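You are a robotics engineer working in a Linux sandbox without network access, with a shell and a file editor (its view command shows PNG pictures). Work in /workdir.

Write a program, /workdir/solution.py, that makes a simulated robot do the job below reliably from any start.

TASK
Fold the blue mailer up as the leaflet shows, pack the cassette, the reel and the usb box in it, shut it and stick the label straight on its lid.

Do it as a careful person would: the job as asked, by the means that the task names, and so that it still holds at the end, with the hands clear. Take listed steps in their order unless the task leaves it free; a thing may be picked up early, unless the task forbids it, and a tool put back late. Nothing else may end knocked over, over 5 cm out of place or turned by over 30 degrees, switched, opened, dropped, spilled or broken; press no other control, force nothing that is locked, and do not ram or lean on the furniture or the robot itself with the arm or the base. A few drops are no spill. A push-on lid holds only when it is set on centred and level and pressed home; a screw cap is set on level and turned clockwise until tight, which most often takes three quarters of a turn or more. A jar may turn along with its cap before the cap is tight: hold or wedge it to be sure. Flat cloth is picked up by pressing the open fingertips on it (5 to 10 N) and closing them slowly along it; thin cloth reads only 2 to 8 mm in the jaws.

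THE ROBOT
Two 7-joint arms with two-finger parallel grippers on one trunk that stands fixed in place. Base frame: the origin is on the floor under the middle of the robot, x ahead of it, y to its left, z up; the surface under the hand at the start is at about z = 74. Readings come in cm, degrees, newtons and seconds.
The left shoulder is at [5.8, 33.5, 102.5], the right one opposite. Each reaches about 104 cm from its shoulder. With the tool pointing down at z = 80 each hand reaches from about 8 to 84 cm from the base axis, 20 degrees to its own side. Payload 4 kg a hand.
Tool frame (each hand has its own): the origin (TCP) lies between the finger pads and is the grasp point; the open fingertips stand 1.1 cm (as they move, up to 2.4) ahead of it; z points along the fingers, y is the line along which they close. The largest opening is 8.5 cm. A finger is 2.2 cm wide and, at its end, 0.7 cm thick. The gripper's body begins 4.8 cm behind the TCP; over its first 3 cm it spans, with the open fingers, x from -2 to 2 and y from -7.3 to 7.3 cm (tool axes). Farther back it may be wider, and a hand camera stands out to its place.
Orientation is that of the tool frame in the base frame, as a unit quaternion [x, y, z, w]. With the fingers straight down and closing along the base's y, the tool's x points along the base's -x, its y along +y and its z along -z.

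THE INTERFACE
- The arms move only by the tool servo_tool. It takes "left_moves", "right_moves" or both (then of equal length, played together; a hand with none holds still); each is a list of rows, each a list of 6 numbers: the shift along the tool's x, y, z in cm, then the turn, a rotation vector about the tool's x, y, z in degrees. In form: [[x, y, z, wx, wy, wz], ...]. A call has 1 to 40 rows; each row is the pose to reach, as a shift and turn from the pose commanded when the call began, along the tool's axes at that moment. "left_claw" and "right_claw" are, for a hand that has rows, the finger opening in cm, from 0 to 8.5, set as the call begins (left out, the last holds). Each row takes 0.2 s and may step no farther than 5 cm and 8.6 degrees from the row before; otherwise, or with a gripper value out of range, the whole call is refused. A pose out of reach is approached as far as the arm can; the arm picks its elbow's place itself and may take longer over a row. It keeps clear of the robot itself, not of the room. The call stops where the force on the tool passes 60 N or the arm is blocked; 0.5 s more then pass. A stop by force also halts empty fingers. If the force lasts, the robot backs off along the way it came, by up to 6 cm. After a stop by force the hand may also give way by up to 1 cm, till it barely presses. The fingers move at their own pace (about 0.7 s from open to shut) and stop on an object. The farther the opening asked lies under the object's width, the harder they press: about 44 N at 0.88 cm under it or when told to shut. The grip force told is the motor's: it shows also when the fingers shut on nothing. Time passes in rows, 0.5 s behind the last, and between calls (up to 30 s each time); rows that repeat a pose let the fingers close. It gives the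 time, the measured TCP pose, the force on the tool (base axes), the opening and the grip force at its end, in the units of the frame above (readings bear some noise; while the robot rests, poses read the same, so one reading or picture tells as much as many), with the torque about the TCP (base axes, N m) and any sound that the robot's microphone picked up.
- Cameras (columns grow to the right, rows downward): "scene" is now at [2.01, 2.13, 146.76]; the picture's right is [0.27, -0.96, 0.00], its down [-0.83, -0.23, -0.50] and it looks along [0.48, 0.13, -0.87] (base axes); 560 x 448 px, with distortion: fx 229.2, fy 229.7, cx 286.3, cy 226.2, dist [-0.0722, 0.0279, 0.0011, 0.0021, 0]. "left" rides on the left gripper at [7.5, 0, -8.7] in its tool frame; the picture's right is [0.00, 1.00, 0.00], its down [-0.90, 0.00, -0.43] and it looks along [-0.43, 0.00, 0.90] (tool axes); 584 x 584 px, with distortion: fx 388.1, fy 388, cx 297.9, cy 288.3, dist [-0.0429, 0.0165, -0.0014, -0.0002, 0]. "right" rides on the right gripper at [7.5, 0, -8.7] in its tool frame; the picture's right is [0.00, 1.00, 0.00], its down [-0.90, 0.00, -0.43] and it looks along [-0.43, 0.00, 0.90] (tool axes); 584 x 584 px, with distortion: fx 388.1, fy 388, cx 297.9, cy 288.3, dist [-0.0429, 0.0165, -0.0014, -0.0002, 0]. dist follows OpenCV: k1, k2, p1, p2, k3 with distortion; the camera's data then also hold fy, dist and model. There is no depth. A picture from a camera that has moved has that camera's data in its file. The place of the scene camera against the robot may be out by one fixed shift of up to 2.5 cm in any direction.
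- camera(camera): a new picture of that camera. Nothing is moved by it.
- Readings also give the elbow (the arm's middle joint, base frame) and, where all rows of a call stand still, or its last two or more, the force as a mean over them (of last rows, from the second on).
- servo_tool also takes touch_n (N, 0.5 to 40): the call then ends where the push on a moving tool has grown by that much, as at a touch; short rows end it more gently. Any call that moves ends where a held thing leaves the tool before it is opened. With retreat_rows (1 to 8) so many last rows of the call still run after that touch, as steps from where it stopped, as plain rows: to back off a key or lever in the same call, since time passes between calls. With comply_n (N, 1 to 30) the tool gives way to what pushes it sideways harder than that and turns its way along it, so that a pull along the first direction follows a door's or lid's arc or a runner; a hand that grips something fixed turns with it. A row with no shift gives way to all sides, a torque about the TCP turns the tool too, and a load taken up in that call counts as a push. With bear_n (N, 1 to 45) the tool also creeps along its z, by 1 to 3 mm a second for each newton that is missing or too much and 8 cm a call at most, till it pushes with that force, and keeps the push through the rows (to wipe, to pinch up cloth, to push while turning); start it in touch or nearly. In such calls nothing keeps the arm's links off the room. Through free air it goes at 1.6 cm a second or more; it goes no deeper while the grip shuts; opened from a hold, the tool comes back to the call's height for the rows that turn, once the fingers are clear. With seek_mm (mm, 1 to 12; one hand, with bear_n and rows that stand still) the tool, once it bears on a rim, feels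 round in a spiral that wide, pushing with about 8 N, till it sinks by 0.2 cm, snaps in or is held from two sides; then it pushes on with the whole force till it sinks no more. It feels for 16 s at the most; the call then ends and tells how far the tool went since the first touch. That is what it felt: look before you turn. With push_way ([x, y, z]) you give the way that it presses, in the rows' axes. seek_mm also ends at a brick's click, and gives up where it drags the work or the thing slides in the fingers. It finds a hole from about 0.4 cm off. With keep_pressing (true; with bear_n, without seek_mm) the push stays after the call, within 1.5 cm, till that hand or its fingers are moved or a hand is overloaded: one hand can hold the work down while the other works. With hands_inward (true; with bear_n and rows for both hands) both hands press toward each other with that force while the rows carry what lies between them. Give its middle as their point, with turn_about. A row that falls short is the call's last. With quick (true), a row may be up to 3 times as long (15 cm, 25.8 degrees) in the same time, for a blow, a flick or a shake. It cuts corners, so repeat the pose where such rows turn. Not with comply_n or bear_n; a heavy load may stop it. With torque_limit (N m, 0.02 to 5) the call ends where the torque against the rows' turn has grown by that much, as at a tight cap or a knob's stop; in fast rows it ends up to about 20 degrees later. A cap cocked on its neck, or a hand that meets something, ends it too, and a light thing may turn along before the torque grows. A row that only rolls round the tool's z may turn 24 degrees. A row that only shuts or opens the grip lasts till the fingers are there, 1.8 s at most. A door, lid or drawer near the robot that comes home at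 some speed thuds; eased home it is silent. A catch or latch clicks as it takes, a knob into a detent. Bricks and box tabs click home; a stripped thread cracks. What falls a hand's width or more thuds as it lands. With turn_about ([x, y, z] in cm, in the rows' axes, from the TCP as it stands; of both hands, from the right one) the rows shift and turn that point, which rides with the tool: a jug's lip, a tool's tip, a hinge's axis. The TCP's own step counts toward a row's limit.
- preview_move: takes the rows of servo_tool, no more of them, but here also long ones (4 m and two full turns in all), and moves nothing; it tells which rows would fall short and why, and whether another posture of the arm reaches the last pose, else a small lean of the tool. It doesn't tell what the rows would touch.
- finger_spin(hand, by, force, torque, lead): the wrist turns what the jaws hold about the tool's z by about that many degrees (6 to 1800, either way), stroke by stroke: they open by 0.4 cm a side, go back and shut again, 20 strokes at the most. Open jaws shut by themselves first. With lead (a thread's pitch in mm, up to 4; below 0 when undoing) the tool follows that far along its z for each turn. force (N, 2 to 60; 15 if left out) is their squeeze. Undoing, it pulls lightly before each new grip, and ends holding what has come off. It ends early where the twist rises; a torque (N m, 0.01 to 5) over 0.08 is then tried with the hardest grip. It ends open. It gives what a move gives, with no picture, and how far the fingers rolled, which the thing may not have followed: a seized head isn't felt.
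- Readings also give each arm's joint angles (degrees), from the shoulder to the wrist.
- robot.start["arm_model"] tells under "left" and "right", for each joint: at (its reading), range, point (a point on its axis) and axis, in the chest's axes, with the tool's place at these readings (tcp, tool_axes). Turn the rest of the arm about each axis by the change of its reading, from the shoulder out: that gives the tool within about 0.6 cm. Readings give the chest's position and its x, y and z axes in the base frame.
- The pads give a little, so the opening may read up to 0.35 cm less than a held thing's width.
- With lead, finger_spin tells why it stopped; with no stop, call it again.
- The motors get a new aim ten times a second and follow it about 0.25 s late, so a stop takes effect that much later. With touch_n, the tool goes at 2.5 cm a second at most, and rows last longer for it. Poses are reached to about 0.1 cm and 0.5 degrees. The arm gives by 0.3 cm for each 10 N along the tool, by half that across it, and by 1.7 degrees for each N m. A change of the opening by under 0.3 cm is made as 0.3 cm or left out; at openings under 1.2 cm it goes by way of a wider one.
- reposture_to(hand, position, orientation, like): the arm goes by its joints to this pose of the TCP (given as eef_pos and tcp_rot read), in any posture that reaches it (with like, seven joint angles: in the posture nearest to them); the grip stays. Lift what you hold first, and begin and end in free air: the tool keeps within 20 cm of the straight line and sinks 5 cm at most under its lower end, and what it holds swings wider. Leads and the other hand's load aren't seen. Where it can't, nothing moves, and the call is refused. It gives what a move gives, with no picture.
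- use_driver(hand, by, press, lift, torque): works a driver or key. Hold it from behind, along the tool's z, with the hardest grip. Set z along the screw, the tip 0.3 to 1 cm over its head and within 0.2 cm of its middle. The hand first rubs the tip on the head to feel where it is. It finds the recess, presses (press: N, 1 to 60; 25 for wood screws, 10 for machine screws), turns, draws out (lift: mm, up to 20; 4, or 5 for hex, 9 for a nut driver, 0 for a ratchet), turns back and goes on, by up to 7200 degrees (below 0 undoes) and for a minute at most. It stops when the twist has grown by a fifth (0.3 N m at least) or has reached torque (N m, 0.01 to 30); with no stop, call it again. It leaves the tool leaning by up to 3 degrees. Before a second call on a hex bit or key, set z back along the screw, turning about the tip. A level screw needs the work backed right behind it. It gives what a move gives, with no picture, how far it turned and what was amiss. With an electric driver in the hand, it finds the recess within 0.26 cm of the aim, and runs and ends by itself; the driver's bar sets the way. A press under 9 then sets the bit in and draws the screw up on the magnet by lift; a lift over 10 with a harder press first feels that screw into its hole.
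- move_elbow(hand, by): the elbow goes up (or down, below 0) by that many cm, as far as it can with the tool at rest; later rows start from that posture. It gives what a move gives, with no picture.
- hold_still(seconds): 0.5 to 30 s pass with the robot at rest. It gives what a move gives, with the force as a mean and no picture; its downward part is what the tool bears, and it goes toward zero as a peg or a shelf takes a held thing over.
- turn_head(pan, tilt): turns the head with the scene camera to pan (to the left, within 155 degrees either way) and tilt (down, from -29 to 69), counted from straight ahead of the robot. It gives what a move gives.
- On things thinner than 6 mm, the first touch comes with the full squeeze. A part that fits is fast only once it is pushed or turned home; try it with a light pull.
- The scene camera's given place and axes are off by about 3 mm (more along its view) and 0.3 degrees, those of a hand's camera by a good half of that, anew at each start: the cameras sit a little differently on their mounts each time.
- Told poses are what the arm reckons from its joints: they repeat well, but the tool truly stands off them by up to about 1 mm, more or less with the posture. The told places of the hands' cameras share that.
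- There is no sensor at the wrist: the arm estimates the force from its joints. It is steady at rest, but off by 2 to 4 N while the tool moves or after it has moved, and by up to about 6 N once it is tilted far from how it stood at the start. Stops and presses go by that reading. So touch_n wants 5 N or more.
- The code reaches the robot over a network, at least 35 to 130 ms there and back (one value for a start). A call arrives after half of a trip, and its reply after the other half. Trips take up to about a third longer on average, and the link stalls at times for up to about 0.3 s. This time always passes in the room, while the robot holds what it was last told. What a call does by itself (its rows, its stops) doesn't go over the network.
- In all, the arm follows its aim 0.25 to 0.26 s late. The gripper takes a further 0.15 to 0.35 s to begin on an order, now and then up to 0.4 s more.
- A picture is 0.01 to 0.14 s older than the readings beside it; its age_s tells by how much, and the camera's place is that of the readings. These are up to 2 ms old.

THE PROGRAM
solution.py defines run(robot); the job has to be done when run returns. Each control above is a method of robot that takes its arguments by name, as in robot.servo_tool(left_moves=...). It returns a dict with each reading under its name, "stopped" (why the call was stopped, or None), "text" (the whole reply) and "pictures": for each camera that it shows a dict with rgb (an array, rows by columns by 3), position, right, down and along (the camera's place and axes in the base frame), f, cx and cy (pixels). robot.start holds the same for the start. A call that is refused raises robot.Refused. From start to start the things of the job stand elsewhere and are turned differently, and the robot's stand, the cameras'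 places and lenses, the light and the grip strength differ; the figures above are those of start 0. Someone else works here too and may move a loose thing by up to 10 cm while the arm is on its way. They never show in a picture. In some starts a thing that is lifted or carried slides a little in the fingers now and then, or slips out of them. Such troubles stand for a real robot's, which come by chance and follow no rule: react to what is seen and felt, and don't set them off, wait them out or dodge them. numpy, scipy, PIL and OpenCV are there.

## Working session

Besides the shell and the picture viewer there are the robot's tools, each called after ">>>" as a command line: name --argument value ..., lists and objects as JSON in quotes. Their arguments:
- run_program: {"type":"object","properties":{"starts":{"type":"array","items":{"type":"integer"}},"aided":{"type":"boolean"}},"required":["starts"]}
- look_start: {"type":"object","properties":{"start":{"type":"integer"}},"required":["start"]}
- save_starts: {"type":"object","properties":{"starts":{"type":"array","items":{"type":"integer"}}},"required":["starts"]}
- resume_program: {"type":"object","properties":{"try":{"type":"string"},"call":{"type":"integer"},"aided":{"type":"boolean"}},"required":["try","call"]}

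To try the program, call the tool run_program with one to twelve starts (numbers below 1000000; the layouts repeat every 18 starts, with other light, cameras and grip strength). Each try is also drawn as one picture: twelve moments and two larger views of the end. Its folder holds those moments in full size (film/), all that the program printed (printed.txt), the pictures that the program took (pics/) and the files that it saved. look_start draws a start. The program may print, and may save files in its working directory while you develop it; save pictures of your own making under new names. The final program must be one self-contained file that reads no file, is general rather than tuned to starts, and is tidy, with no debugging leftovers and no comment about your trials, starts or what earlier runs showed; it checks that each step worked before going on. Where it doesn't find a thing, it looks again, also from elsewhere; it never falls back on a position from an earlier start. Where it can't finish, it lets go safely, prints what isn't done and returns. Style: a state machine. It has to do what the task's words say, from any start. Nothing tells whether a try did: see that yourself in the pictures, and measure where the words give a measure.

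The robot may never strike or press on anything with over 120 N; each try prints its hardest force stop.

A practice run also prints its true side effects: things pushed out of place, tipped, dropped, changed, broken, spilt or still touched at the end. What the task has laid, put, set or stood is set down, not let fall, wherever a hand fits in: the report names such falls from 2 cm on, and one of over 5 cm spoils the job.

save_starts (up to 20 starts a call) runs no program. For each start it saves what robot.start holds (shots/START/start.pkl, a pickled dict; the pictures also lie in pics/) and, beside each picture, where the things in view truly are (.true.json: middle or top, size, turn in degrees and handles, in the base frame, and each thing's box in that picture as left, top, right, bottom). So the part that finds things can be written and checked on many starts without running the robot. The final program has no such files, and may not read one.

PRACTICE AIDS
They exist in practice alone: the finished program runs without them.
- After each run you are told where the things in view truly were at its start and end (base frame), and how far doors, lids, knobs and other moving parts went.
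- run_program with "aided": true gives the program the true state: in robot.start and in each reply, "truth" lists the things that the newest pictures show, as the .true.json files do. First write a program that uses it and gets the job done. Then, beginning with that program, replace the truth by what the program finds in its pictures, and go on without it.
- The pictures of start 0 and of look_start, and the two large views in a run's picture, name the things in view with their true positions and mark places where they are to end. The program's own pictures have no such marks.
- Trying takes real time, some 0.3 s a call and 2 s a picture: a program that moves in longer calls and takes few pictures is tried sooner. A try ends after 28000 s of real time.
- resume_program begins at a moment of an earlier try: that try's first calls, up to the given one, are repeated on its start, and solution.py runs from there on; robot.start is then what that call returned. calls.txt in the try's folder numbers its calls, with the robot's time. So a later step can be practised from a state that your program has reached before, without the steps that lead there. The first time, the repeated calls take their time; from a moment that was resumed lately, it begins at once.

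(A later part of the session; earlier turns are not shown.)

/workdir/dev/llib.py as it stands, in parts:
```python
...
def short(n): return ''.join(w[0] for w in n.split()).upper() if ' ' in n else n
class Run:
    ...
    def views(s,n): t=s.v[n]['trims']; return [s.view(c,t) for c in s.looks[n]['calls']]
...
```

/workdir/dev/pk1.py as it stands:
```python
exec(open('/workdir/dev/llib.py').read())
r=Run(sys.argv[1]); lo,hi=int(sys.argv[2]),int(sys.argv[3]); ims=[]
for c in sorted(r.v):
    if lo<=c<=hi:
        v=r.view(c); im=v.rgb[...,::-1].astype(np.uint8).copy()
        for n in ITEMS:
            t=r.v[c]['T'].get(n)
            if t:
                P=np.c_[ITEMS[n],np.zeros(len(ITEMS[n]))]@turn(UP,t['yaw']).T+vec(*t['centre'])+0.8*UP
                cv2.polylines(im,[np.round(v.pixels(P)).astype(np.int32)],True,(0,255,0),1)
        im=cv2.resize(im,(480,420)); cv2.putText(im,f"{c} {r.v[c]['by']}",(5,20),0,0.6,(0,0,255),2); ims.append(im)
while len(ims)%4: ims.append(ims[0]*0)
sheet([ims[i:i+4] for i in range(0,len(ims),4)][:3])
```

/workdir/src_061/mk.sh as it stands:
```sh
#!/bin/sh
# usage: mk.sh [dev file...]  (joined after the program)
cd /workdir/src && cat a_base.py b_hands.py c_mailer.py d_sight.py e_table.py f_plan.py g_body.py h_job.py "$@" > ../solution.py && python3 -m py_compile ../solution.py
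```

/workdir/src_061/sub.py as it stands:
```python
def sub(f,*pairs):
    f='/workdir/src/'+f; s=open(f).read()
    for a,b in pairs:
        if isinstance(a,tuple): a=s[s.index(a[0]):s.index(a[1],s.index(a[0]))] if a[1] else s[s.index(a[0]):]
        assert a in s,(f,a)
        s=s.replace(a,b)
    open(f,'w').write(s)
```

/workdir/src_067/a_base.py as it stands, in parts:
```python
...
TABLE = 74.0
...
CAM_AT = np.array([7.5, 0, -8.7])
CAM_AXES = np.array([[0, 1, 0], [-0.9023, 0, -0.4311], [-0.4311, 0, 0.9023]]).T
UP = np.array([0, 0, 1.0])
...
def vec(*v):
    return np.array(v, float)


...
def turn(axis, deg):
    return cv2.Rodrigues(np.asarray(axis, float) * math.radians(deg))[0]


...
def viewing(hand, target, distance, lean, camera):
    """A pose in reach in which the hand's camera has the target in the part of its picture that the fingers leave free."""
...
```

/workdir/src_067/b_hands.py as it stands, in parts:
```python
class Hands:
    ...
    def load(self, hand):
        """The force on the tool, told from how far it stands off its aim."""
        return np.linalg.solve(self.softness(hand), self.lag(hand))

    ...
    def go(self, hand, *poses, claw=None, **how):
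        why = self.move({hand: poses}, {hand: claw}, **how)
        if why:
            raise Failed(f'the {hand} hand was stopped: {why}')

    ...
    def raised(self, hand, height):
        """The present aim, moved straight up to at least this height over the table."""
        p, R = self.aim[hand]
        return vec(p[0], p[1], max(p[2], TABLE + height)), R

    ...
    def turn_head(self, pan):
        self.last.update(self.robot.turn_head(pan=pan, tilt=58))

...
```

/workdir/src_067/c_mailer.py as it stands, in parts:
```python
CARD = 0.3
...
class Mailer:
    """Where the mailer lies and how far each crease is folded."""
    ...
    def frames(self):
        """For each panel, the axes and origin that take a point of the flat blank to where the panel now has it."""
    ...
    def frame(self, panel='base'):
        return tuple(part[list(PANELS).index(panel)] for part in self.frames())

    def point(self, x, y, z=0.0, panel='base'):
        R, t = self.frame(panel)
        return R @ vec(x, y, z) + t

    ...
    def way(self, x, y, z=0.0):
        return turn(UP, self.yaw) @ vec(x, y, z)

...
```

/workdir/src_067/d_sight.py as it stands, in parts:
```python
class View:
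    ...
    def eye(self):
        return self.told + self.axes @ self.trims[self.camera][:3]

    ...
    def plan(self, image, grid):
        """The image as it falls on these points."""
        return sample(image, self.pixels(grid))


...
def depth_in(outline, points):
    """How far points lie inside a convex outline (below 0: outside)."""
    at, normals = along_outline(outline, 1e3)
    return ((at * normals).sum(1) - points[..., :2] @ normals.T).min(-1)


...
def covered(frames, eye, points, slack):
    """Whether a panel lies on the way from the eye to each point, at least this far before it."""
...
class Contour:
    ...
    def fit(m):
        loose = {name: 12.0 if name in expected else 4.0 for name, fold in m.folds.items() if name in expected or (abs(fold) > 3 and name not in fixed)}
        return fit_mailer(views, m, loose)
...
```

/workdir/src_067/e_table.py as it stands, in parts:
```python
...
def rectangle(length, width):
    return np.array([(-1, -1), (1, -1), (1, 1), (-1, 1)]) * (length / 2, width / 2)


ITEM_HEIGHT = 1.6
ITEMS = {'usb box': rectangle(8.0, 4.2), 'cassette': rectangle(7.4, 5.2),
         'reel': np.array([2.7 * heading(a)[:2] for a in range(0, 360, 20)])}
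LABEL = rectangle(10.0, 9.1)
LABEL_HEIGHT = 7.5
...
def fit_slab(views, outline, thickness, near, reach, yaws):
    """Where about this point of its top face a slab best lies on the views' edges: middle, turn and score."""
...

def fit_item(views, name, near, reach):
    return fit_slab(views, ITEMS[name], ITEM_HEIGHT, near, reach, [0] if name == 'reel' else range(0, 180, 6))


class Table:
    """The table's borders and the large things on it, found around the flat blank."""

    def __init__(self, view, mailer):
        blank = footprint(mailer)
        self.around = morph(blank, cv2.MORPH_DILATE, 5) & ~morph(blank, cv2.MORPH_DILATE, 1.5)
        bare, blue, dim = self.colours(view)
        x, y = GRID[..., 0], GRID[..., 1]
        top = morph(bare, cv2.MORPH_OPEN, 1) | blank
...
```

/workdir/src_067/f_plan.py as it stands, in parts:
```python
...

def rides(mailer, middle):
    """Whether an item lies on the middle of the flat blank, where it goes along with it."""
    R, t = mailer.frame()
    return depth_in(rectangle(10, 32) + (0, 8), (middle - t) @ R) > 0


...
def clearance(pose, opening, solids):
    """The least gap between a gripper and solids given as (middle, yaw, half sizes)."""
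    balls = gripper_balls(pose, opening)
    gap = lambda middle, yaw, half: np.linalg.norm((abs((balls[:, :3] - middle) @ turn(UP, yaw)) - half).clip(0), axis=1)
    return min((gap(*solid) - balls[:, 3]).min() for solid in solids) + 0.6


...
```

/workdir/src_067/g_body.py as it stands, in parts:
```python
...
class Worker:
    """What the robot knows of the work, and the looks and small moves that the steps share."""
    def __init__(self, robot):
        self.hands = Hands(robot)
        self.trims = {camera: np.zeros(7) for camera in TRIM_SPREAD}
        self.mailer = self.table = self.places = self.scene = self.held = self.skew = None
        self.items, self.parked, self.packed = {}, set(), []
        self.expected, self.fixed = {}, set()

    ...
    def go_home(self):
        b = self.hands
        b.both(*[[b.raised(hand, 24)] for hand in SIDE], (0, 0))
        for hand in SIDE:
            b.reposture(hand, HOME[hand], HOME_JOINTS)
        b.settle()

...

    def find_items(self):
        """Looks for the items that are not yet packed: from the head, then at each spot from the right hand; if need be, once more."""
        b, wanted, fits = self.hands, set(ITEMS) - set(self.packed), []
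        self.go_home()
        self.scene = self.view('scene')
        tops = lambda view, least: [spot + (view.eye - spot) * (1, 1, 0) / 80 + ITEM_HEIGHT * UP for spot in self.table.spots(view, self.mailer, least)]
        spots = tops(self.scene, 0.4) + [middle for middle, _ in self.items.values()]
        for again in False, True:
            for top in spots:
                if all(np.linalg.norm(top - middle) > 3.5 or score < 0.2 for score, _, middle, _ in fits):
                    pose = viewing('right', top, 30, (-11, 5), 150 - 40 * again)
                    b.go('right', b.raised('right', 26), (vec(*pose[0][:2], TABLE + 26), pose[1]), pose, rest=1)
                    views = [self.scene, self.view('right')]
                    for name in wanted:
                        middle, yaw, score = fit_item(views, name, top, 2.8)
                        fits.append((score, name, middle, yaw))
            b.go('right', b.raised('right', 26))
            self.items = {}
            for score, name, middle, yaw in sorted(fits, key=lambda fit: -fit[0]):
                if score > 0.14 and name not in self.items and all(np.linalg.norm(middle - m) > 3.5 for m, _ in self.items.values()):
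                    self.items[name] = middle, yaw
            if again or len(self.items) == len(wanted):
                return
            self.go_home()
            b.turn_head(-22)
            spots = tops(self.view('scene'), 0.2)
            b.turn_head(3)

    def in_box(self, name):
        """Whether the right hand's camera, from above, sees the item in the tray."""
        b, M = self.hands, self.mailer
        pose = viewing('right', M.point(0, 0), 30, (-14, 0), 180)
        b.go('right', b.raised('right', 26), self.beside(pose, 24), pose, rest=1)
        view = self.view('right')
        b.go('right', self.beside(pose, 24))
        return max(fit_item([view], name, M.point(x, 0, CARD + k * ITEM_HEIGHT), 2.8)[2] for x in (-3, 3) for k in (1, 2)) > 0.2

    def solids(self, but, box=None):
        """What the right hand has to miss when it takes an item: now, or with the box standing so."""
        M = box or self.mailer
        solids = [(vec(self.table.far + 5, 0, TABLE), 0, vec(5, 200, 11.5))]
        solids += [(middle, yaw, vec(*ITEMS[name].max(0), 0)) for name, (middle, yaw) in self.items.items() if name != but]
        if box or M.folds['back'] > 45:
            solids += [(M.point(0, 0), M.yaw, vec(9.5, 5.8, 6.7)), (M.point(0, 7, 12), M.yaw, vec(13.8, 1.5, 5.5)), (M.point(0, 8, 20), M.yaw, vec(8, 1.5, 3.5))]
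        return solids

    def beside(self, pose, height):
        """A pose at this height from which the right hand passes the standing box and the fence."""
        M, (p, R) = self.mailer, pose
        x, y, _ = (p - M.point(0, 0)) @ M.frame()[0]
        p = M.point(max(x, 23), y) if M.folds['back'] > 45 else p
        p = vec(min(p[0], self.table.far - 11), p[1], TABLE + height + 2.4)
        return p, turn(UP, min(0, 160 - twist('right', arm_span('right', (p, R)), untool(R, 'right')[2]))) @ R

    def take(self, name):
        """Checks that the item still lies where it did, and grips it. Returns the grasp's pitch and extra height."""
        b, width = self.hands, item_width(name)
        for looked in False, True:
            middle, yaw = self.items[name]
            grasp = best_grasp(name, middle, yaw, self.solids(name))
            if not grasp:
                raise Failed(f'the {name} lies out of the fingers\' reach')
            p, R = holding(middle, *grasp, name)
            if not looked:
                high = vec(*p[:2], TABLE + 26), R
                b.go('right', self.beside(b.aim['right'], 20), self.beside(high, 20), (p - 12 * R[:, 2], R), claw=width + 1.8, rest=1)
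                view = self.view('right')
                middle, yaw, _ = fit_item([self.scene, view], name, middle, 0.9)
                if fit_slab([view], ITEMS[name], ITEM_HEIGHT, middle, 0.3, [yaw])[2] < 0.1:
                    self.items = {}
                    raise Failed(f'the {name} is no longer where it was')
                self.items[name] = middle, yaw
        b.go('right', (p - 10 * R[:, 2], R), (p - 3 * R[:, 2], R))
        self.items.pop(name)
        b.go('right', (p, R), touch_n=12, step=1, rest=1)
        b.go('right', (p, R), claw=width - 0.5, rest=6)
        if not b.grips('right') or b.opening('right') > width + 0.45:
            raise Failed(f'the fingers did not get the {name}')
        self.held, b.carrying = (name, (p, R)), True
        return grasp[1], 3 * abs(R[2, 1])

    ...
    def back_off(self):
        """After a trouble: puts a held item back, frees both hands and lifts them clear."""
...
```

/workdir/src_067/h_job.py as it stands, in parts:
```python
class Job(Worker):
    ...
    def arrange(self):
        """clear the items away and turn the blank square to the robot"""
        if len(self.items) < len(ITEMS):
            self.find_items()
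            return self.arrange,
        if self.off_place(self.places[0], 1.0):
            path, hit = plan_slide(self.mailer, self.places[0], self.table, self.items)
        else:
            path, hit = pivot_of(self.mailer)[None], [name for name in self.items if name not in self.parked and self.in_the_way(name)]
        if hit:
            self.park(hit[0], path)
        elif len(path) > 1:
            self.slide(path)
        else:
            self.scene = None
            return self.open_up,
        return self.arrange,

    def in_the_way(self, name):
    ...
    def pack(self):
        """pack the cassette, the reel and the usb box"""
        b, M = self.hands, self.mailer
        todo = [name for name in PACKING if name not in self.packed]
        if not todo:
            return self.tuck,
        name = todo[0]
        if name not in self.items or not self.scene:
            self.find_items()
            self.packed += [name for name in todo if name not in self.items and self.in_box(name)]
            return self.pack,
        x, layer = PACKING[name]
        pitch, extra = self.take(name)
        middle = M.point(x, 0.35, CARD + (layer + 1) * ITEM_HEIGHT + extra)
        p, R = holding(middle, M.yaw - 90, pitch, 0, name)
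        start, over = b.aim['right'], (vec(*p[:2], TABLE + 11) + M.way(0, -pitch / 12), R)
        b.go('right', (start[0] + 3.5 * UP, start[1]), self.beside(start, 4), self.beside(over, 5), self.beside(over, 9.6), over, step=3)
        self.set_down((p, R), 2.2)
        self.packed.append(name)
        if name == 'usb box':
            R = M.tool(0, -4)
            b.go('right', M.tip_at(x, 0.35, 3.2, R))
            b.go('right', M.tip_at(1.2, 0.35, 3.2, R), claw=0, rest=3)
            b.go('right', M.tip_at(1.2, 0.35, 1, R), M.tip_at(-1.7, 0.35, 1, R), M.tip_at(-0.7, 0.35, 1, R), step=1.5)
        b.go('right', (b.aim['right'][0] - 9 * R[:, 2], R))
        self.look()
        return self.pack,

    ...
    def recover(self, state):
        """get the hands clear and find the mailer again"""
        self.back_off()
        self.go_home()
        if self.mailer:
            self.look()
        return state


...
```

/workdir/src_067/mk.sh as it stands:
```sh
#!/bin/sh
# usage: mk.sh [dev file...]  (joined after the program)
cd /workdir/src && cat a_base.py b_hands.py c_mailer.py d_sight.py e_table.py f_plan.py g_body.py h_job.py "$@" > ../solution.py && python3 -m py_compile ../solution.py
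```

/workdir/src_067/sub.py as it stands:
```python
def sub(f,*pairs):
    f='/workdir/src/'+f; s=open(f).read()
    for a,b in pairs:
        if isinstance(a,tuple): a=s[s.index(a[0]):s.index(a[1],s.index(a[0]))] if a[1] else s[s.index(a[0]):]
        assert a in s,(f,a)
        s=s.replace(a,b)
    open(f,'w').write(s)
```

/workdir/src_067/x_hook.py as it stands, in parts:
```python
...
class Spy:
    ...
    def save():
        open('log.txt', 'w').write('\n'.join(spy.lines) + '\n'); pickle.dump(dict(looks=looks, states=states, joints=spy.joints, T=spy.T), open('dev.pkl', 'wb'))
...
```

```bash
cd /workdir/src; python3 - <<'E'
from sub import sub
sub('e_table.py',
("LABEL = rectangle(10.0, 9.1)", """# For each item: the mix of colours in which its print stands out, and where on its top that lies.
PRINTS = {'usb box': ((1, -1, 0), lambda x, y: y > 0.9),
          'cassette': ((1, 1, 0), lambda x, y: (abs(x) < 3.1) & (abs(y + 1.1) < 1) | (np.hypot(abs(x) - 1.25, y - 1.15) < 0.7)),
          'reel': ((-1, 0, 0), lambda x, y: abs(np.hypot(x, y) - 1.5) < 0.6)}
SEEN, SURE = 0.4, 0.5
LABEL = rectangle(10.0, 9.1)"""),
(("def fit_item(", "class Table:"), '''def points_in(outline):
    span = np.arange(-10, 10, 0.2)
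    points = np.stack(np.meshgrid(span, span, [0.0]), -1).reshape(-1, 3)
    return points[depth_in(outline, points) > 0.25]


def fit_item(views, name, near, reach):
    """Where about this point an item lies: its middle and turn, and how well the last view shows its outline and print there."""
    outline, (mix, mark), view = ITEMS[name], PRINTS[name], views[-1]
    middle, yaw, score = fit_slab(views, outline, ITEM_HEIGHT, near, reach, [0] if name == 'reel' else range(0, 180, 6))
    if len(views) > 1:
        score = fit_slab([view], outline, ITEM_HEIGHT, middle, 0.3, [yaw])[2]
    points = points_in(outline)
    top = middle + points @ turn(UP, yaw).T
    tone = view.plan(view.rgb, top) @ mix
    likeness = max(np.mean((tone - tone.mean()) * m) / m.std() for m in (mark(*points.T[:2]), mark(*-points.T[:2]))) / (tone.std() + 0.5)
    return middle, yaw, score + 0.2 * likeness - 0.5 * view.plan(view.blue, top).mean()


def hidden(mailer, eye, top):
    """How much of the ground about this point the mailer hides from an eye."""
    return covered(mailer.frames(), eye, top + 2 * np.c_[ITEMS['reel'], np.zeros(len(ITEMS['reel']))], 0).mean()


'''))
sub('f_plan.py',
("def rides(", '''def best_fits(fits):
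    """For each item the best of these fits (name, middle, turn, score) that does not lie on a better one of another item."""
    best = {}
    for name, middle, yaw, score in sorted(fits, key=lambda fit: -fit[3]):
        body = middle + points_in(ITEMS[name]) @ turn(UP, yaw).T
        if score > SEEN and name not in best and all(depth_in(ITEMS[n], (body - m) @ turn(UP, a)).max() < 0.4 for n, (m, a, _) in best.items()):
            best[name] = middle, yaw, score
    return best


def rides('''))
sub('g_body.py',
(("    def find_items(self):", "    def solids("), '''    def peer(self, top, cameras):
        """The right hand's view of a place, from the first of these headings at which the box is not in the way."""
        b, solids = self.hands, self.solids(None)
        poses = [viewing('right', top, 30, (-11, lean), camera) for lean in (5, -12) for camera in cameras]
        p, R = min(poses, key=lambda pose: hidden(self.mailer, pose[0] + pose[1] @ CAM_AT, top) + max(0, 2 - clearance(pose, 0, solids)))
        b.go('right', b.raised('right', 28), (vec(*p[:2], TABLE + 28), R), (p, R), rest=1)
        return self.view('right')

    def with_scene(self, view, top):
        return [view] if hidden(self.mailer, self.scene.eye, top) else [self.scene, view]

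    def find_items(self):
        """Looks for the items that are not yet packed: from the head, then at each spot from the right hand.
        If in doubt it looks again from elsewhere, more widely, and behind the box too."""
        b, M, wanted, fits = self.hands, self.mailer, [name for name in ITEMS if name not in self.packed], []
        tops = lambda view, least: [spot + (view.eye - spot) * (1, 1, 0) / 80 + ITEM_HEIGHT * UP for spot in self.table.spots(view, M, least)]
        sure = lambda: [middle for middle, _, score in best_fits(fits).values() if score > SURE]

        def search(spots, cameras, offsets):
            for top in spots + [middle for middle, _ in self.items.values()]:
                if len(sure()) < len(wanted) and all(np.linalg.norm(top - middle) > 3.5 for middle in sure()):
                    view = self.peer(top, cameras)
                    fits.extend((name, *fit_item(self.with_scene(view, near), name, near, 3)) for near in top + offsets for name in wanted)
            b.go('right', b.raised('right', 28))
        self.go_home()
        self.scene = self.view('scene')
        search(tops(self.scene, 0.4), (150, 110, 60, 10), np.zeros((1, 3)))
        if len(sure()) < len(wanted):
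            self.go_home()
            b.turn_head(-22)
            spots = tops(self.view('scene'), 0.2)
            b.turn_head(3)
            spots += [M.point(x, y, ITEM_HEIGHT) for x in (-2, 11) for y in (15, 25) if M.folds['back'] > 45]
            search(spots, (90, 40, -10, 130), 4.5 * vec((0, 0, 0), (-1, -1, 0), (-1, 1, 0), (1, -1, 0), (1, 1, 0)))
        self.items = {name: fit[:2] for name, fit in best_fits(fits).items()}

    def in_box(self, name):
        """Whether the right hand's camera, from above, sees the item in the tray: by its looks, or by the floor that it covers."""
        b, M = self.hands, self.mailer
        pose = viewing('right', M.point(0, 0), 30, (-14, 0), 180)
        b.go('right', b.raised('right', 28), self.beside(pose, 24), pose, rest=1)
        view = self.view('right')
        b.go('right', self.beside(pose, 24))
        floor = M.point(0, 0.35, 2) + points_in(rectangle(17, 9.6)) @ M.frame()[0].T
        extra = (view.plan(view.blue, floor) < 0.3).sum() - sum(len(points_in(ITEMS[n])) * 1.5 for n in self.packed)
        return extra > 400 or max(fit_item([view], name, M.point(x, 0, CARD + k * ITEM_HEIGHT), 3)[2] for x in (-3, 3) for k in (1, 2)) > SEEN

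'''),
("""                middle, yaw, _ = fit_item([self.scene, view], name, middle, 0.9)
                if fit_slab([view], ITEMS[name], ITEM_HEIGHT, middle, 0.3, [yaw])[2] < 0.1:
                    self.items = {}
""","""                middle, yaw, score = fit_item(self.with_scene(view, middle), name, middle, 0.9)
                if score < 0.3:
"""),
("                view = self.view('right')\n                middle, yaw, score = fit_item(self.with_scene(view, middle)","                middle, yaw, score = fit_item(self.with_scene(self.view('right'), middle)"),
("        self.items.pop(name)\n",""),
("self.held = self.skew = None","self.held = self.lifted = self.skew = None"),
("        self.held, b.carrying = (name, (p, R)), True\n","        self.held, self.lifted, b.carrying = (name, (p, R)), name, True\n"))
sub('h_job.py',
("""        if len(self.items) < len(ITEMS):
            self.find_items()
            return self.arrange,
""","""        if not self.scene or len(self.items) < len(ITEMS):
            self.find_items()
            return self.arrange,
"""),
("            self.scene = None\n            return self.open_up,","            self.scene = self.lifted = None\n            return self.open_up,"),
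("""            self.packed += [name for name in todo if name not in self.items and self.in_box(name)]
""","""            if name == self.lifted and name not in self.items and self.in_box(name):
                self.packed.append(name)
"""),
("        self.packed.append(name)\n        if name == 'usb box':","        self.packed.append(name)\n        del self.items[name]\n        if name == 'usb box':"),
("        self.back_off()\n        self.go_home()\n","        self.scene = None\n        self.back_off()\n        self.go_home()\n"))
E
./mk.sh; cat > /workdir/dev/pk10.py <<'E'
exec(open('/workdir/dev/llib.py').read())
import zlib
exec(open('/workdir/src/g_body.py').read())
O=pickle.load(open('/tmp/itemviews.pkl','rb')); done=set(); runs={}
for o in O:
    if o['state']=='pack' and o['run'] not in done:
        done.add(o['run']); W=Worker.__new__(Worker); W.mailer=M=Mailer(*o['mailer']); W.items={}; W.table=Table.__new__(Table); W.table.__dict__.update(pickle.loads(zlib.decompress(o['table']))); out=[]
        for cams,tops in ((150,110,60,10),[vec(*t['centre'])+0.8*UP for t in o['T'].values()]),((90,40,-10,130),[M.point(x,y,1.6) for x in (-2,11) for y in (15,25)]):
          for top in tops:
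            P=[(l,c,viewing('right',top,30,(-11,l),c)) for l in (5,-12) for c in cams]
            cost=[(hidden(M,p[0]+p[1]@CAM_AT,top),max(0,2-clearance(p,0,W.solids(None)))) for _,_,p in P]; k=int(np.argmin([sum(c) for c in cost]))
            out.append(f'({top[0]:.0f},{top[1]:.0f}):{P[k][0]}/{P[k][1]}'+(f'!{cost[k][0]:.1f},{cost[k][1]:.1f}' if sum(cost[k]) else ''))
        print(o['run'][-2:],f'{M.x:.0f},{M.y:.0f} lid{M.folds["lid"]+M.folds["back"]:.0f}',*out)
E
python3 /workdir/dev/pk10.py | head -14
```

```text
48 46,-4 lid78 (29,-26):5/150 (62,-29):5/150 (54,-28):5/150 (61,-2):5/-10!0.0,2.3 (71,-1):5/90 (61,-15):-12/90 (71,-14):5/90
49 48,-17 lid79 (64,-39):5/150 (45,-39):5/150 (70,-28):5/150 (63,-14):5/-10!0.0,2.3 (73,-14):5/90 (63,-27):-12/90 (73,-27):5/90
56 46,-11 lid79 (32,-26):5/150 (55,-34):5/150 (65,-30):5/150 (61,-8):5/-10!0.0,2.3 (71,-8):5/90 (61,-21):-12/90 (71,-21):5/90
61 48,-6 lid78 (46,-30):5/150 (69,-34):5/150 (83,-26):5/150 (63,-4):5/-10!0.0,2.3 (73,-4):5/90 (63,-17):-12/90 (73,-17):5/90
64 48,-23 lid79 (63,-46):5/150 (71,-44):5/150 (46,-47):5/150 (63,-21):5/-10!0.0,2.3 (73,-21):5/90 (63,-34):-12/90 (73,-34):5/90
72 47,-8 lid79 (72,-27):5/150 (35,-24):5/150 (64,-20):-12/150 (62,-6):5/-10!0.0,2.3 (72,-6):5/90 (62,-19):-12/90 (72,-19):5/90
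73 47,-20 lid78 (49,-35):5/150 (71,-41):5/150 (59,-42):5/150 (62,-18):5/-10!0.0,2.3 (72,-18):5/90 (62,-31):-12/90 (72,-31):5/90
75 47,-8 lid80 (78,-28):5/150 (42,-31):5/150 (58,-33):5/150 (62,-6):5/-10!0.0,2.3 (72,-6):5/90 (62,-19):-12/90 (72,-19):5/90
76 45,-18 lid77 (33,-36):5/150 (62,-39):5/150 (61,-30):-12/110 (60,-16):5/-10!0.0,2.3 (70,-15):5/90 (60,-29):-12/90 (70,-28):5/90
77 47,-19 lid78 (40,-42):5/150 (66,-32):5/150 (68,-42):5/150 (62,-17):5/-10!0.0,2.3 (72,-17):5/90 (62,-30):-12/90 (72,-30):5/90
78 46,-2 lid78 (78,-27):5/150 (49,-29):5/150 (64,-21):5/150 (61,-1):-12/-10!0.0,1.9 (71,-2):5/90 (60,-14):-12/90 (69,-15):5/90
81 47,-9 lid78 (47,-32):5/150 (64,-30):5/150 (72,-25):5/150 (62,-8):5/-10!0.0,2.3 (72,-8):5/90 (62,-21):-12/90 (72,-21):5/90
83 47,-18 lid78 (72,-38):5/150 (40,-40):5/150 (61,-40):5/150 (62,-15):5/-10!0.0,2.3 (72,-15):5/90 (62,-28):-12/90 (72,-28):5/90
84 44,-2 lid78 (30,-27):5/150 (62,-29):5/150 (55,-28):5/150 (59,-0):5/-10!0.0,2.3 (69,-0):5/90 (59,-13):-12/90 (69,-13):5/90
```

```bash
cd /workdir/src; python3 - <<'E'
from sub import sub
sub('g_body.py',
("poses = [viewing('right', top, 30, (-11, lean), camera) for lean in (5, -12) for camera in cameras]","poses = [viewing('right', top, distance, (-11, lean), camera) for distance in (30, 38) for lean in (5, -12) for camera in cameras]"),
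("b.go('right', b.raised('right', 28), (vec(*p[:2], TABLE + 28), R), (p, R), rest=1)","b.go('right', b.raised('right', 28), (vec(*p[:2], max(p[2], TABLE + 28)), R), (p, R), rest=1)"),
("for x in (-2, 11) for y in (15, 25) if","for x in (2, 13) for y in (16, 26) if"))
E
./mk.sh; cat > /workdir/dev/pk11.py <<'E'
exec(open('/workdir/dev/llib.py').read())
import zlib
exec(open('/workdir/src/g_body.py').read())
O=pickle.load(open('/tmp/itemviews.pkl','rb'))
for o in O:
    if o['by']=='in_box':
        view=Run(o['run']).view(o['call']); M=Mailer(*o['mailer']); floor = M.point(0, 0.35, 2) + points_in(rectangle(17, 9.6)) @ M.frame()[0].T
        print((view.plan(view.blue, floor) < 0.3).sum(), [round(max(fit_item([view], name, M.point(x, 0, CARD + k * ITEM_HEIGHT), 3)[2] for x in (-3, 3) for k in (1, 2)),2) for name in ITEMS])
# replay of the first round on the stored views
groups={}; cur=None
for o in O:
    if o['by']=='find_items':
        if o['camera']=='scene': cur=groups.setdefault((o['run'],o['call']),[])
        cur.append(o)
part=int(sys.argv[1]); S=[]
for key,G in list(groups.items())[part::2]:
    r=Run(key[0]); W=Worker.__new__(Worker); W.mailer=M=Mailer(*G[0]['mailer']); W.scene=r.view(G[0]['call']); fits=[]
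    for o in G[1:]:
        v=r.view(o['call']); d=v.axes@CAM_AXES.T@vec(-0.26,0,0.966); top=v.eye+d*(TABLE+1.6-v.eye[2])/d[2]
        fits+=[(n,*fit_item(W.with_scene(v,top),n,top,3)) for n in ITEMS]
    B=best_fits(fits); T=G[-1]['T']; bad=''
    for n in ITEMS:
        if n not in T: continue
        t=vec(*T[n]['centre'])
        if n not in B: bad+=f' {n} missing'*int(np.linalg.norm((t-M.point(0,0))[:2])>8)
        else:
            e=np.linalg.norm((B[n][0]-t)[:2]); S.append((list(ITEMS).index(n),B[n][2],e))
            if e>0.7 or B[n][2]<SURE: bad+=f' {n} e{e:.1f} s{B[n][2]:.2f}'
    if bad: print(key,G[0]['state'],len(G)-1,bad)
S=np.array(S)
for k in range(3): print(list(ITEMS)[k],np.percentile(S[S[:,0]==k,1],[0,5,20,50]).round(2),np.percentile(S[S[:,0]==k,2],[50,90,100]).round(2))
E
python3 /workdir/dev/pk11.py 0 > /tmp/a0 & python3 /workdir/dev/pk11.py 1 | tail -n +3; wait; cat /tmp/a0
```

```text
('048_start50', 19) arrange 1  usb box missing cassette missing
('048_start52', 20) arrange 4  cassette e0.0 s0.46
('048_start53', 123) arrange 3  usb box missing cassette missing reel missing
('048_start62', 19) arrange 2  cassette missing
('048_start62', 35) arrange 2  cassette missing
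('048_start62', 51) arrange 2  cassette missing
('061_start52', 20) arrange 3  cassette e0.1 s0.47
('061_start56', 19) arrange 3  usb box e0.1 s0.48
('067_start72', 286) pack 2  usb box missing
('067_start73', 363) pack 2  cassette e0.4 s0.47
('067_start76', 281) pack 3  usb box missing
('067_start81', 20) arrange 3  usb box e0.1 s0.46
('067_start89', 272) pack 2  usb box missing cassette missing reel missing
usb box [0.46 0.51 0.57 0.61] [0.13 0.38 0.61]
cassette [0.46 0.47 0.53 0.59] [0.12 0.25 0.55]
reel [0.51 0.54 0.56 0.58] [0.12 0.21 0.22]
207 [np.float64(-0.11), np.float64(-0.19), np.float64(-0.33)]
127 [np.float64(-0.15), np.float64(-0.16), np.float64(-0.33)]
('048_start53', 113) arrange 2  usb box missing cassette e0.2 s0.43 reel missing
('048_start56', 19) arrange 3  usb box e0.1 s0.49
('048_start62', 29) arrange 0  usb box missing cassette missing reel missing
('048_start62', 45) arrange 0  usb box missing cassette missing reel missing
('048_start62', 61) arrange 1  usb box missing reel missing
('061_start49', 290) pack 3  reel e0.1 s0.49
('061_start56', 273) pack 3  usb box e0.1 s0.49
('067_start72', 256) pack 3  usb box missing
('067_start72', 296) pack 0  usb box missing cassette missing reel missing
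('067_start73', 311) pack 4  cassette e0.5 s0.47
('067_start75', 246) pack 3  cassette e0.7 s0.52
('067_start76', 293) pack 2  usb box missing cassette missing reel missing
('067_start78', 237) pack 4  usb box missing
('067_start81', 242) pack 9  usb box e0.2 s0.49
('067_start89', 260) pack 3  cassette missing
usb box [0.49 0.49 0.55 0.58] [0.17 0.36 0.61]
cassette [0.43 0.49 0.54 0.61] [0.12 0.41 0.7 ]
reel [0.49 0.54 0.56 0.59] [0.1  0.19 0.2 ]
```

```bash
cd /workdir; sed -i 's/SEEN, SURE = 0.4, 0.5/SEEN, SURE = 0.4, 0.47/' src/e_table.py; grep -E "^(ITEMS|FAILED)" runs/067_start78/log.txt runs/067_start81/log.txt | cut -c1-200; python3 dev/pk1.py 067_start78 237 250; python3 - <<'E'
from PIL import Image
im=Image.open('/workdir/pics/s.png'); im.resize((im.width*2//3,im.height*2//3)).save('/workdir/pics/s.png')
E
echo; awk '/^STATE (2[0-9]|3[0-9]) /{p=0} /^STATE .* (pry_side|raise_side|roll_side) right/{p=1} p' runs/067_start73/log.txt | grep -E "^(STATE|LOOK)|lock_side" | cut -c1-190 | head -50
```

```text
runs/067_start78/log.txt:ITEMS cassette:76.5,-14.8,110(off 0.0,0.1,0) reel:45.2,-29.4,5(off 0.1,0.1,-0) UB:64.8,-20.0,152(off -0.0,0.1,0)
runs/067_start78/log.txt:ITEMS reel:48.8,-28.9,0(off 0.1,0.1,-0) cassette:77.5,-27.2,-1(off 0.0,0.1,1) UB:64.4,-20.8,90(off -0.0,0.2,0)
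runs/067_start78/log.txt:FAILED it found no way there; nothing moved
runs/067_start81/log.txt:ITEMS reel:59.3,-26.6,2(off 0.0,-0.1,0) cassette:50.3,-31.7,84(off -0.1,0.1,-1) UB:71.5,-24.9,122(off 0.0,-0.1,-0)
runs/067_start81/log.txt:ITEMS cassette:47.1,-32.4,90(off -0.0,-0.1,0) reel:63.9,-29.5,2(off 0.1,-0.2,0) UB:71.5,-24.9,122(off 0.0,-0.1,-0)

STATE 25 pry_side right call 182 t 448
LOOK 195 46.9,-13.2,260.1 front=90 back=92 lid=-10 LBE=90 LFE=87 RI=1 RBE=90 RFE=88 cpu2.3  || off 0.03,0.00,-0.0 
STATE 26 pry_side right call 194 t 473
LOOK 206 47.0,-12.6,261.1 front=90 back=92 lid=-10 LBE=90 LFE=88 RI=1 RBE=89 RFE=87 cpu2.7  || off 0.08,-0.06,0.0 
STATE 27 pry_side right call 205 t 497
LOOK 218 47.3,-12.0,263.2 front=90 back=92 lid=-10 LBE=90 LFE=88 RT=3 RI=15 RBE=89 RFE=87 cpu2.5  || off 0.03,-0.00,-0.2 LBE-3 RT-5
STATE 28 pry_side right call 217 t 522
STATE 29 raise_side right call 217 t 522
LOOK 226 47.3,-11.8,262.7 front=90 back=92 lid=-10 LBE=90 LFE=88 RT=4 RI=16 RBE=90 RFE=87 cpu2.9  || off 0.02,0.00,0.3 LBE-3 RT-4
STATE 30 raise_side right call 225 t 540
LOOK 234 47.3,-11.5,262.2 front=90 back=92 lid=-10 LBE=90 LFE=87 RT=4 RI=15 RBE=90 RFE=87 cpu3.5  || off 0.04,-0.01,-0.2 LBE-3 RT-4 RI+3
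STATE 31 raise_side right call 233 t 558
LOOK 242 47.3,-11.3,261.7 front=89 back=92 lid=-10 LBE=90 LFE=87 RO=25 RT=6 RI=19 RBE=90 RFE=87 cpu2.9  || off 0.05,0.03,0.1 RT-5 RI+8
STATE 32 raise_side right call 241 t 576
STATE 33 roll_side right call 241 t 576
  252 604s lock_side:1473<roll_side:1451 r[46.9,-20.4,78.5]F[3,-1,-2]w1.68g4 | RT=75 RI=96 back=91 BM@46.6,-11.6,74.1,-98.0t0  
  253 606s lock_side:1475<roll_side:1451 r[47.0,-20.4,78.3]F[2,1,7]w0.92g9 | RO=90 RT=72 RI=108 BM@46.8,-11.3,74.2,-98.0t0  
  254 607s lock_side:1476<roll_side:1451 r[47.0,-20.4,77.4]F[4,0,28]w0.92g24 | RT=82 RI=99  heard: click, click
  255 609s lock_side:1480<roll_side:1451 r[46.9,-20.3,78.5]F[2,0,-2]w2.52g0 |   
  256 612s lock_side:1481<roll_side:1451 r[42.0,-27.5,93.3]F[-0,0,-1]w2.52g0 |   
  257 614s look:976<lock_side:1482 l[44.1,3.8,99.1]F[-1,1,-2]w0.00g33 r[44.2,-26.5,99.1]F[-1,2,-3]w0.00g30 |   
LOOK 258 46.6,-11.4,262.2 front=88 back=91 lid=-11 LBE=90 LFE=87 RO=90 RT=90 RI=91 RBE=87 RFE=85 cpu4.6  || off 0.06,0.04,-0.2 RT-9 RI+8 RBE+3 RFE+5
STATE 34 roll_side right call 257 t 614
```

View /workdir/pics/s.png

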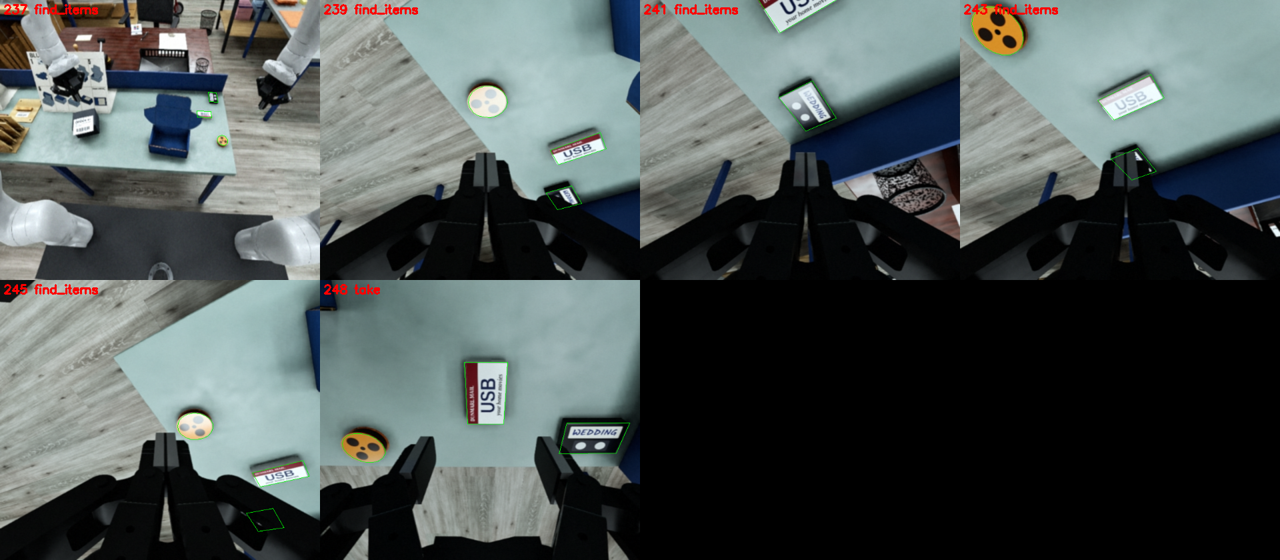

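```bash
cd /workdir; cat > /tmp/t.py <<'E'
exec(open('/workdir/dev/llib.py').read())
exec(open('/workdir/src/g_body.py').read())
r=Run('067_start78'); v=r.view(243); sc=r.view(237); t=r.v[243]['T']['usb box']; print(t['centre'],t['yaw'])
d=v.axes@CAM_AXES.T@vec(-0.26,0,0.966); top=v.eye+d*(TABLE+1.6-v.eye[2])/d[2]; print(top)
for views in [v],[sc,v]:
    for near in top, vec(*t['centre'])+0.8*UP: print(len(views),fit_item(views,'usb box',near,3), fit_slab(views,ITEMS['usb box'],1.6,near,3,range(0,180,6))[2])
for d in sorted(glob.glob('/workdir/runs/067*')):
    T=pickle.load(open(d+'/dev.pkl','rb'))['T']; print(d[-2:],*[f"{short(n)}={t['now']:.0f}" for n,t in T.items() if 'now' in t], '|',*[f"{short(n)}@{np.round((vec(*t['centre'])-T['blue mailer']['centre'])@turn(UP,T['blue mailer']['yaw']),1).tolist()}" for n,t in T.items() if n in ITEMS])
E
python3 /tmp/t.py
```

```text
[64.4, -20.6, 74.8] 90.0
[ 64.58479924 -21.85261917  75.6       ]
1 (array([ 65.14979924, -20.78661917,  75.6       ]), np.float64(90.0), np.float64(0.3849645006522162)) 0.2796491393712131
1 (array([ 64.399, -20.768,  75.6  ]), np.float64(89.75), np.float64(0.6192524429369183)) 0.44334795093483576
2 (array([ 64.41679924, -20.75361917,  75.6       ]), np.float64(89.25), np.float64(0.6189686811032583)) 0.29111028073569933
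2 (array([ 64.399, -20.768,  75.6  ]), np.float64(89.75), np.float64(0.6198338992620637)) 0.2971125450826305
72 LBE=90 RI=88 LW=102 RT=92 LT=88 LI=91 LO=90 RBE=90 RO=90 LFE=90 back=91 front=89 lid=92 RFE=90 RW=102 tuck=88 | cassette@[1.9, 0.4, 1.0] reel@[1.7, 0.3, 2.6] UB@[12.3, 17.5, 0.7]
73 RFE=90 front=89 RO=90 RT=79 RI=100 LFE=90 tuck=88 RBE=90 back=91 LW=102 lid=92 LBE=90 RW=102 LO=90 LT=91 LI=88 | cassette@[1.6, 0.7, 1.0] reel@[1.4, 0.8, 2.6] UB@[-4.6, 0.4, 1.0]
75 RFE=90 LT=90 LO=90 LI=90 front=89 LBE=90 LFE=90 RO=90 RT=91 RI=89 RBE=90 LW=102 back=91 lid=92 RW=102 tuck=88 | cassette@[1.8, 1.0, 1.0] reel@[1.7, 0.5, 2.6] UB@[-4.5, 0.6, 1.0]
76 front=89 RFE=90 LFE=90 RO=90 RT=91 RI=88 LO=90 back=91 LW=102 tuck=88 LBE=90 lid=92 RBE=90 RW=102 LI=88 LT=91 | cassette@[1.4, 0.6, 1.0] reel@[1.2, 0.6, 2.6] UB@[12.2, 17.1, 0.7]
77 LBE=90 LO=90 LT=92 LI=88 RFE=90 RI=90 RT=89 LW=102 back=91 LFE=90 RO=90 front=89 RBE=90 lid=92 RW=102 tuck=88 | cassette@[1.9, 0.6, 1.0] reel@[1.7, 0.5, 2.6] UB@[-4.5, 0.4, 1.0]
78 LI=89 LT=90 LBE=90 LO=90 LW=102 LFE=90 RI=89 RT=90 back=91 RO=90 RFE=90 RBE=90 front=89 lid=92 RW=102 tuck=88 | cassette@[0.8, 5.5, 1.0] reel@[1.1, 5.0, 2.6] UB@[-4.6, -0.2, 1.0]
81 LI=91 LT=89 LO=90 LFE=90 LBE=90 RI=92 LW=102 RFE=90 front=89 RT=88 RO=90 back=91 lid=92 RBE=90 RW=102 tuck=88 | cassette@[1.9, 0.7, 1.0] reel@[1.7, 0.6, 2.6] UB@[-4.6, 0.8, 1.0]
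83 LFE=90 LI=89 LT=90 LO=90 front=89 tuck=88 lid=92 LBE=90 LW=102 back=91 RW=102 RBE=90 RO=90 RFE=90 RT=89 RI=90 | cassette@[1.7, 0.7, 1.0] reel@[1.5, 0.4, 2.6] UB@[-4.7, 0.7, 1.0]
84 LI=89 LT=91 LO=90 LFE=90 LBE=90 RW=102 RBE=90 front=89 RI=90 RT=89 RO=90 lid=92 back=91 RFE=90 tuck=88 LW=102 | cassette@[1.8, 0.4, 1.0] reel@[1.5, 0.6, 2.6] UB@[-4.6, 0.5, 1.0]
86 LFE=90 LO=90 front=89 LT=91 LI=88 LBE=90 RBE=90 RI=92 RW=102 back=91 RT=87 RO=90 lid=92 RFE=90 LW=102 tuck=88 | cassette@[1.8, 0.6, 1.0] reel@[1.6, 0.6, 2.6] UB@[-4.7, 0.7, 1.0]
87 LO=90 LT=87 LBE=90 LI=92 RI=90 RBE=90 RT=90 LFE=90 RW=102 back=91 RO=90 RFE=90 front=89 lid=92 tuck=88 LW=102 | cassette@[1.8, 0.7, 1.0] reel@[1.6, 0.7, 2.6] UB@[-4.6, 0.6, 1.0]
89 RBE=90 RW=1 RI=90 RT=89 RO=90 back=90 lid=-12 LFE=90 RFE=90 tuck=0 LI=89 LO=90 front=91 LBE=90 LT=90 LW=0 | cassette@[10.3, 16.8, 0.7] reel@[17.9, 16.8, 0.7] UB@[-4.4, 0.6, 1.0]
```

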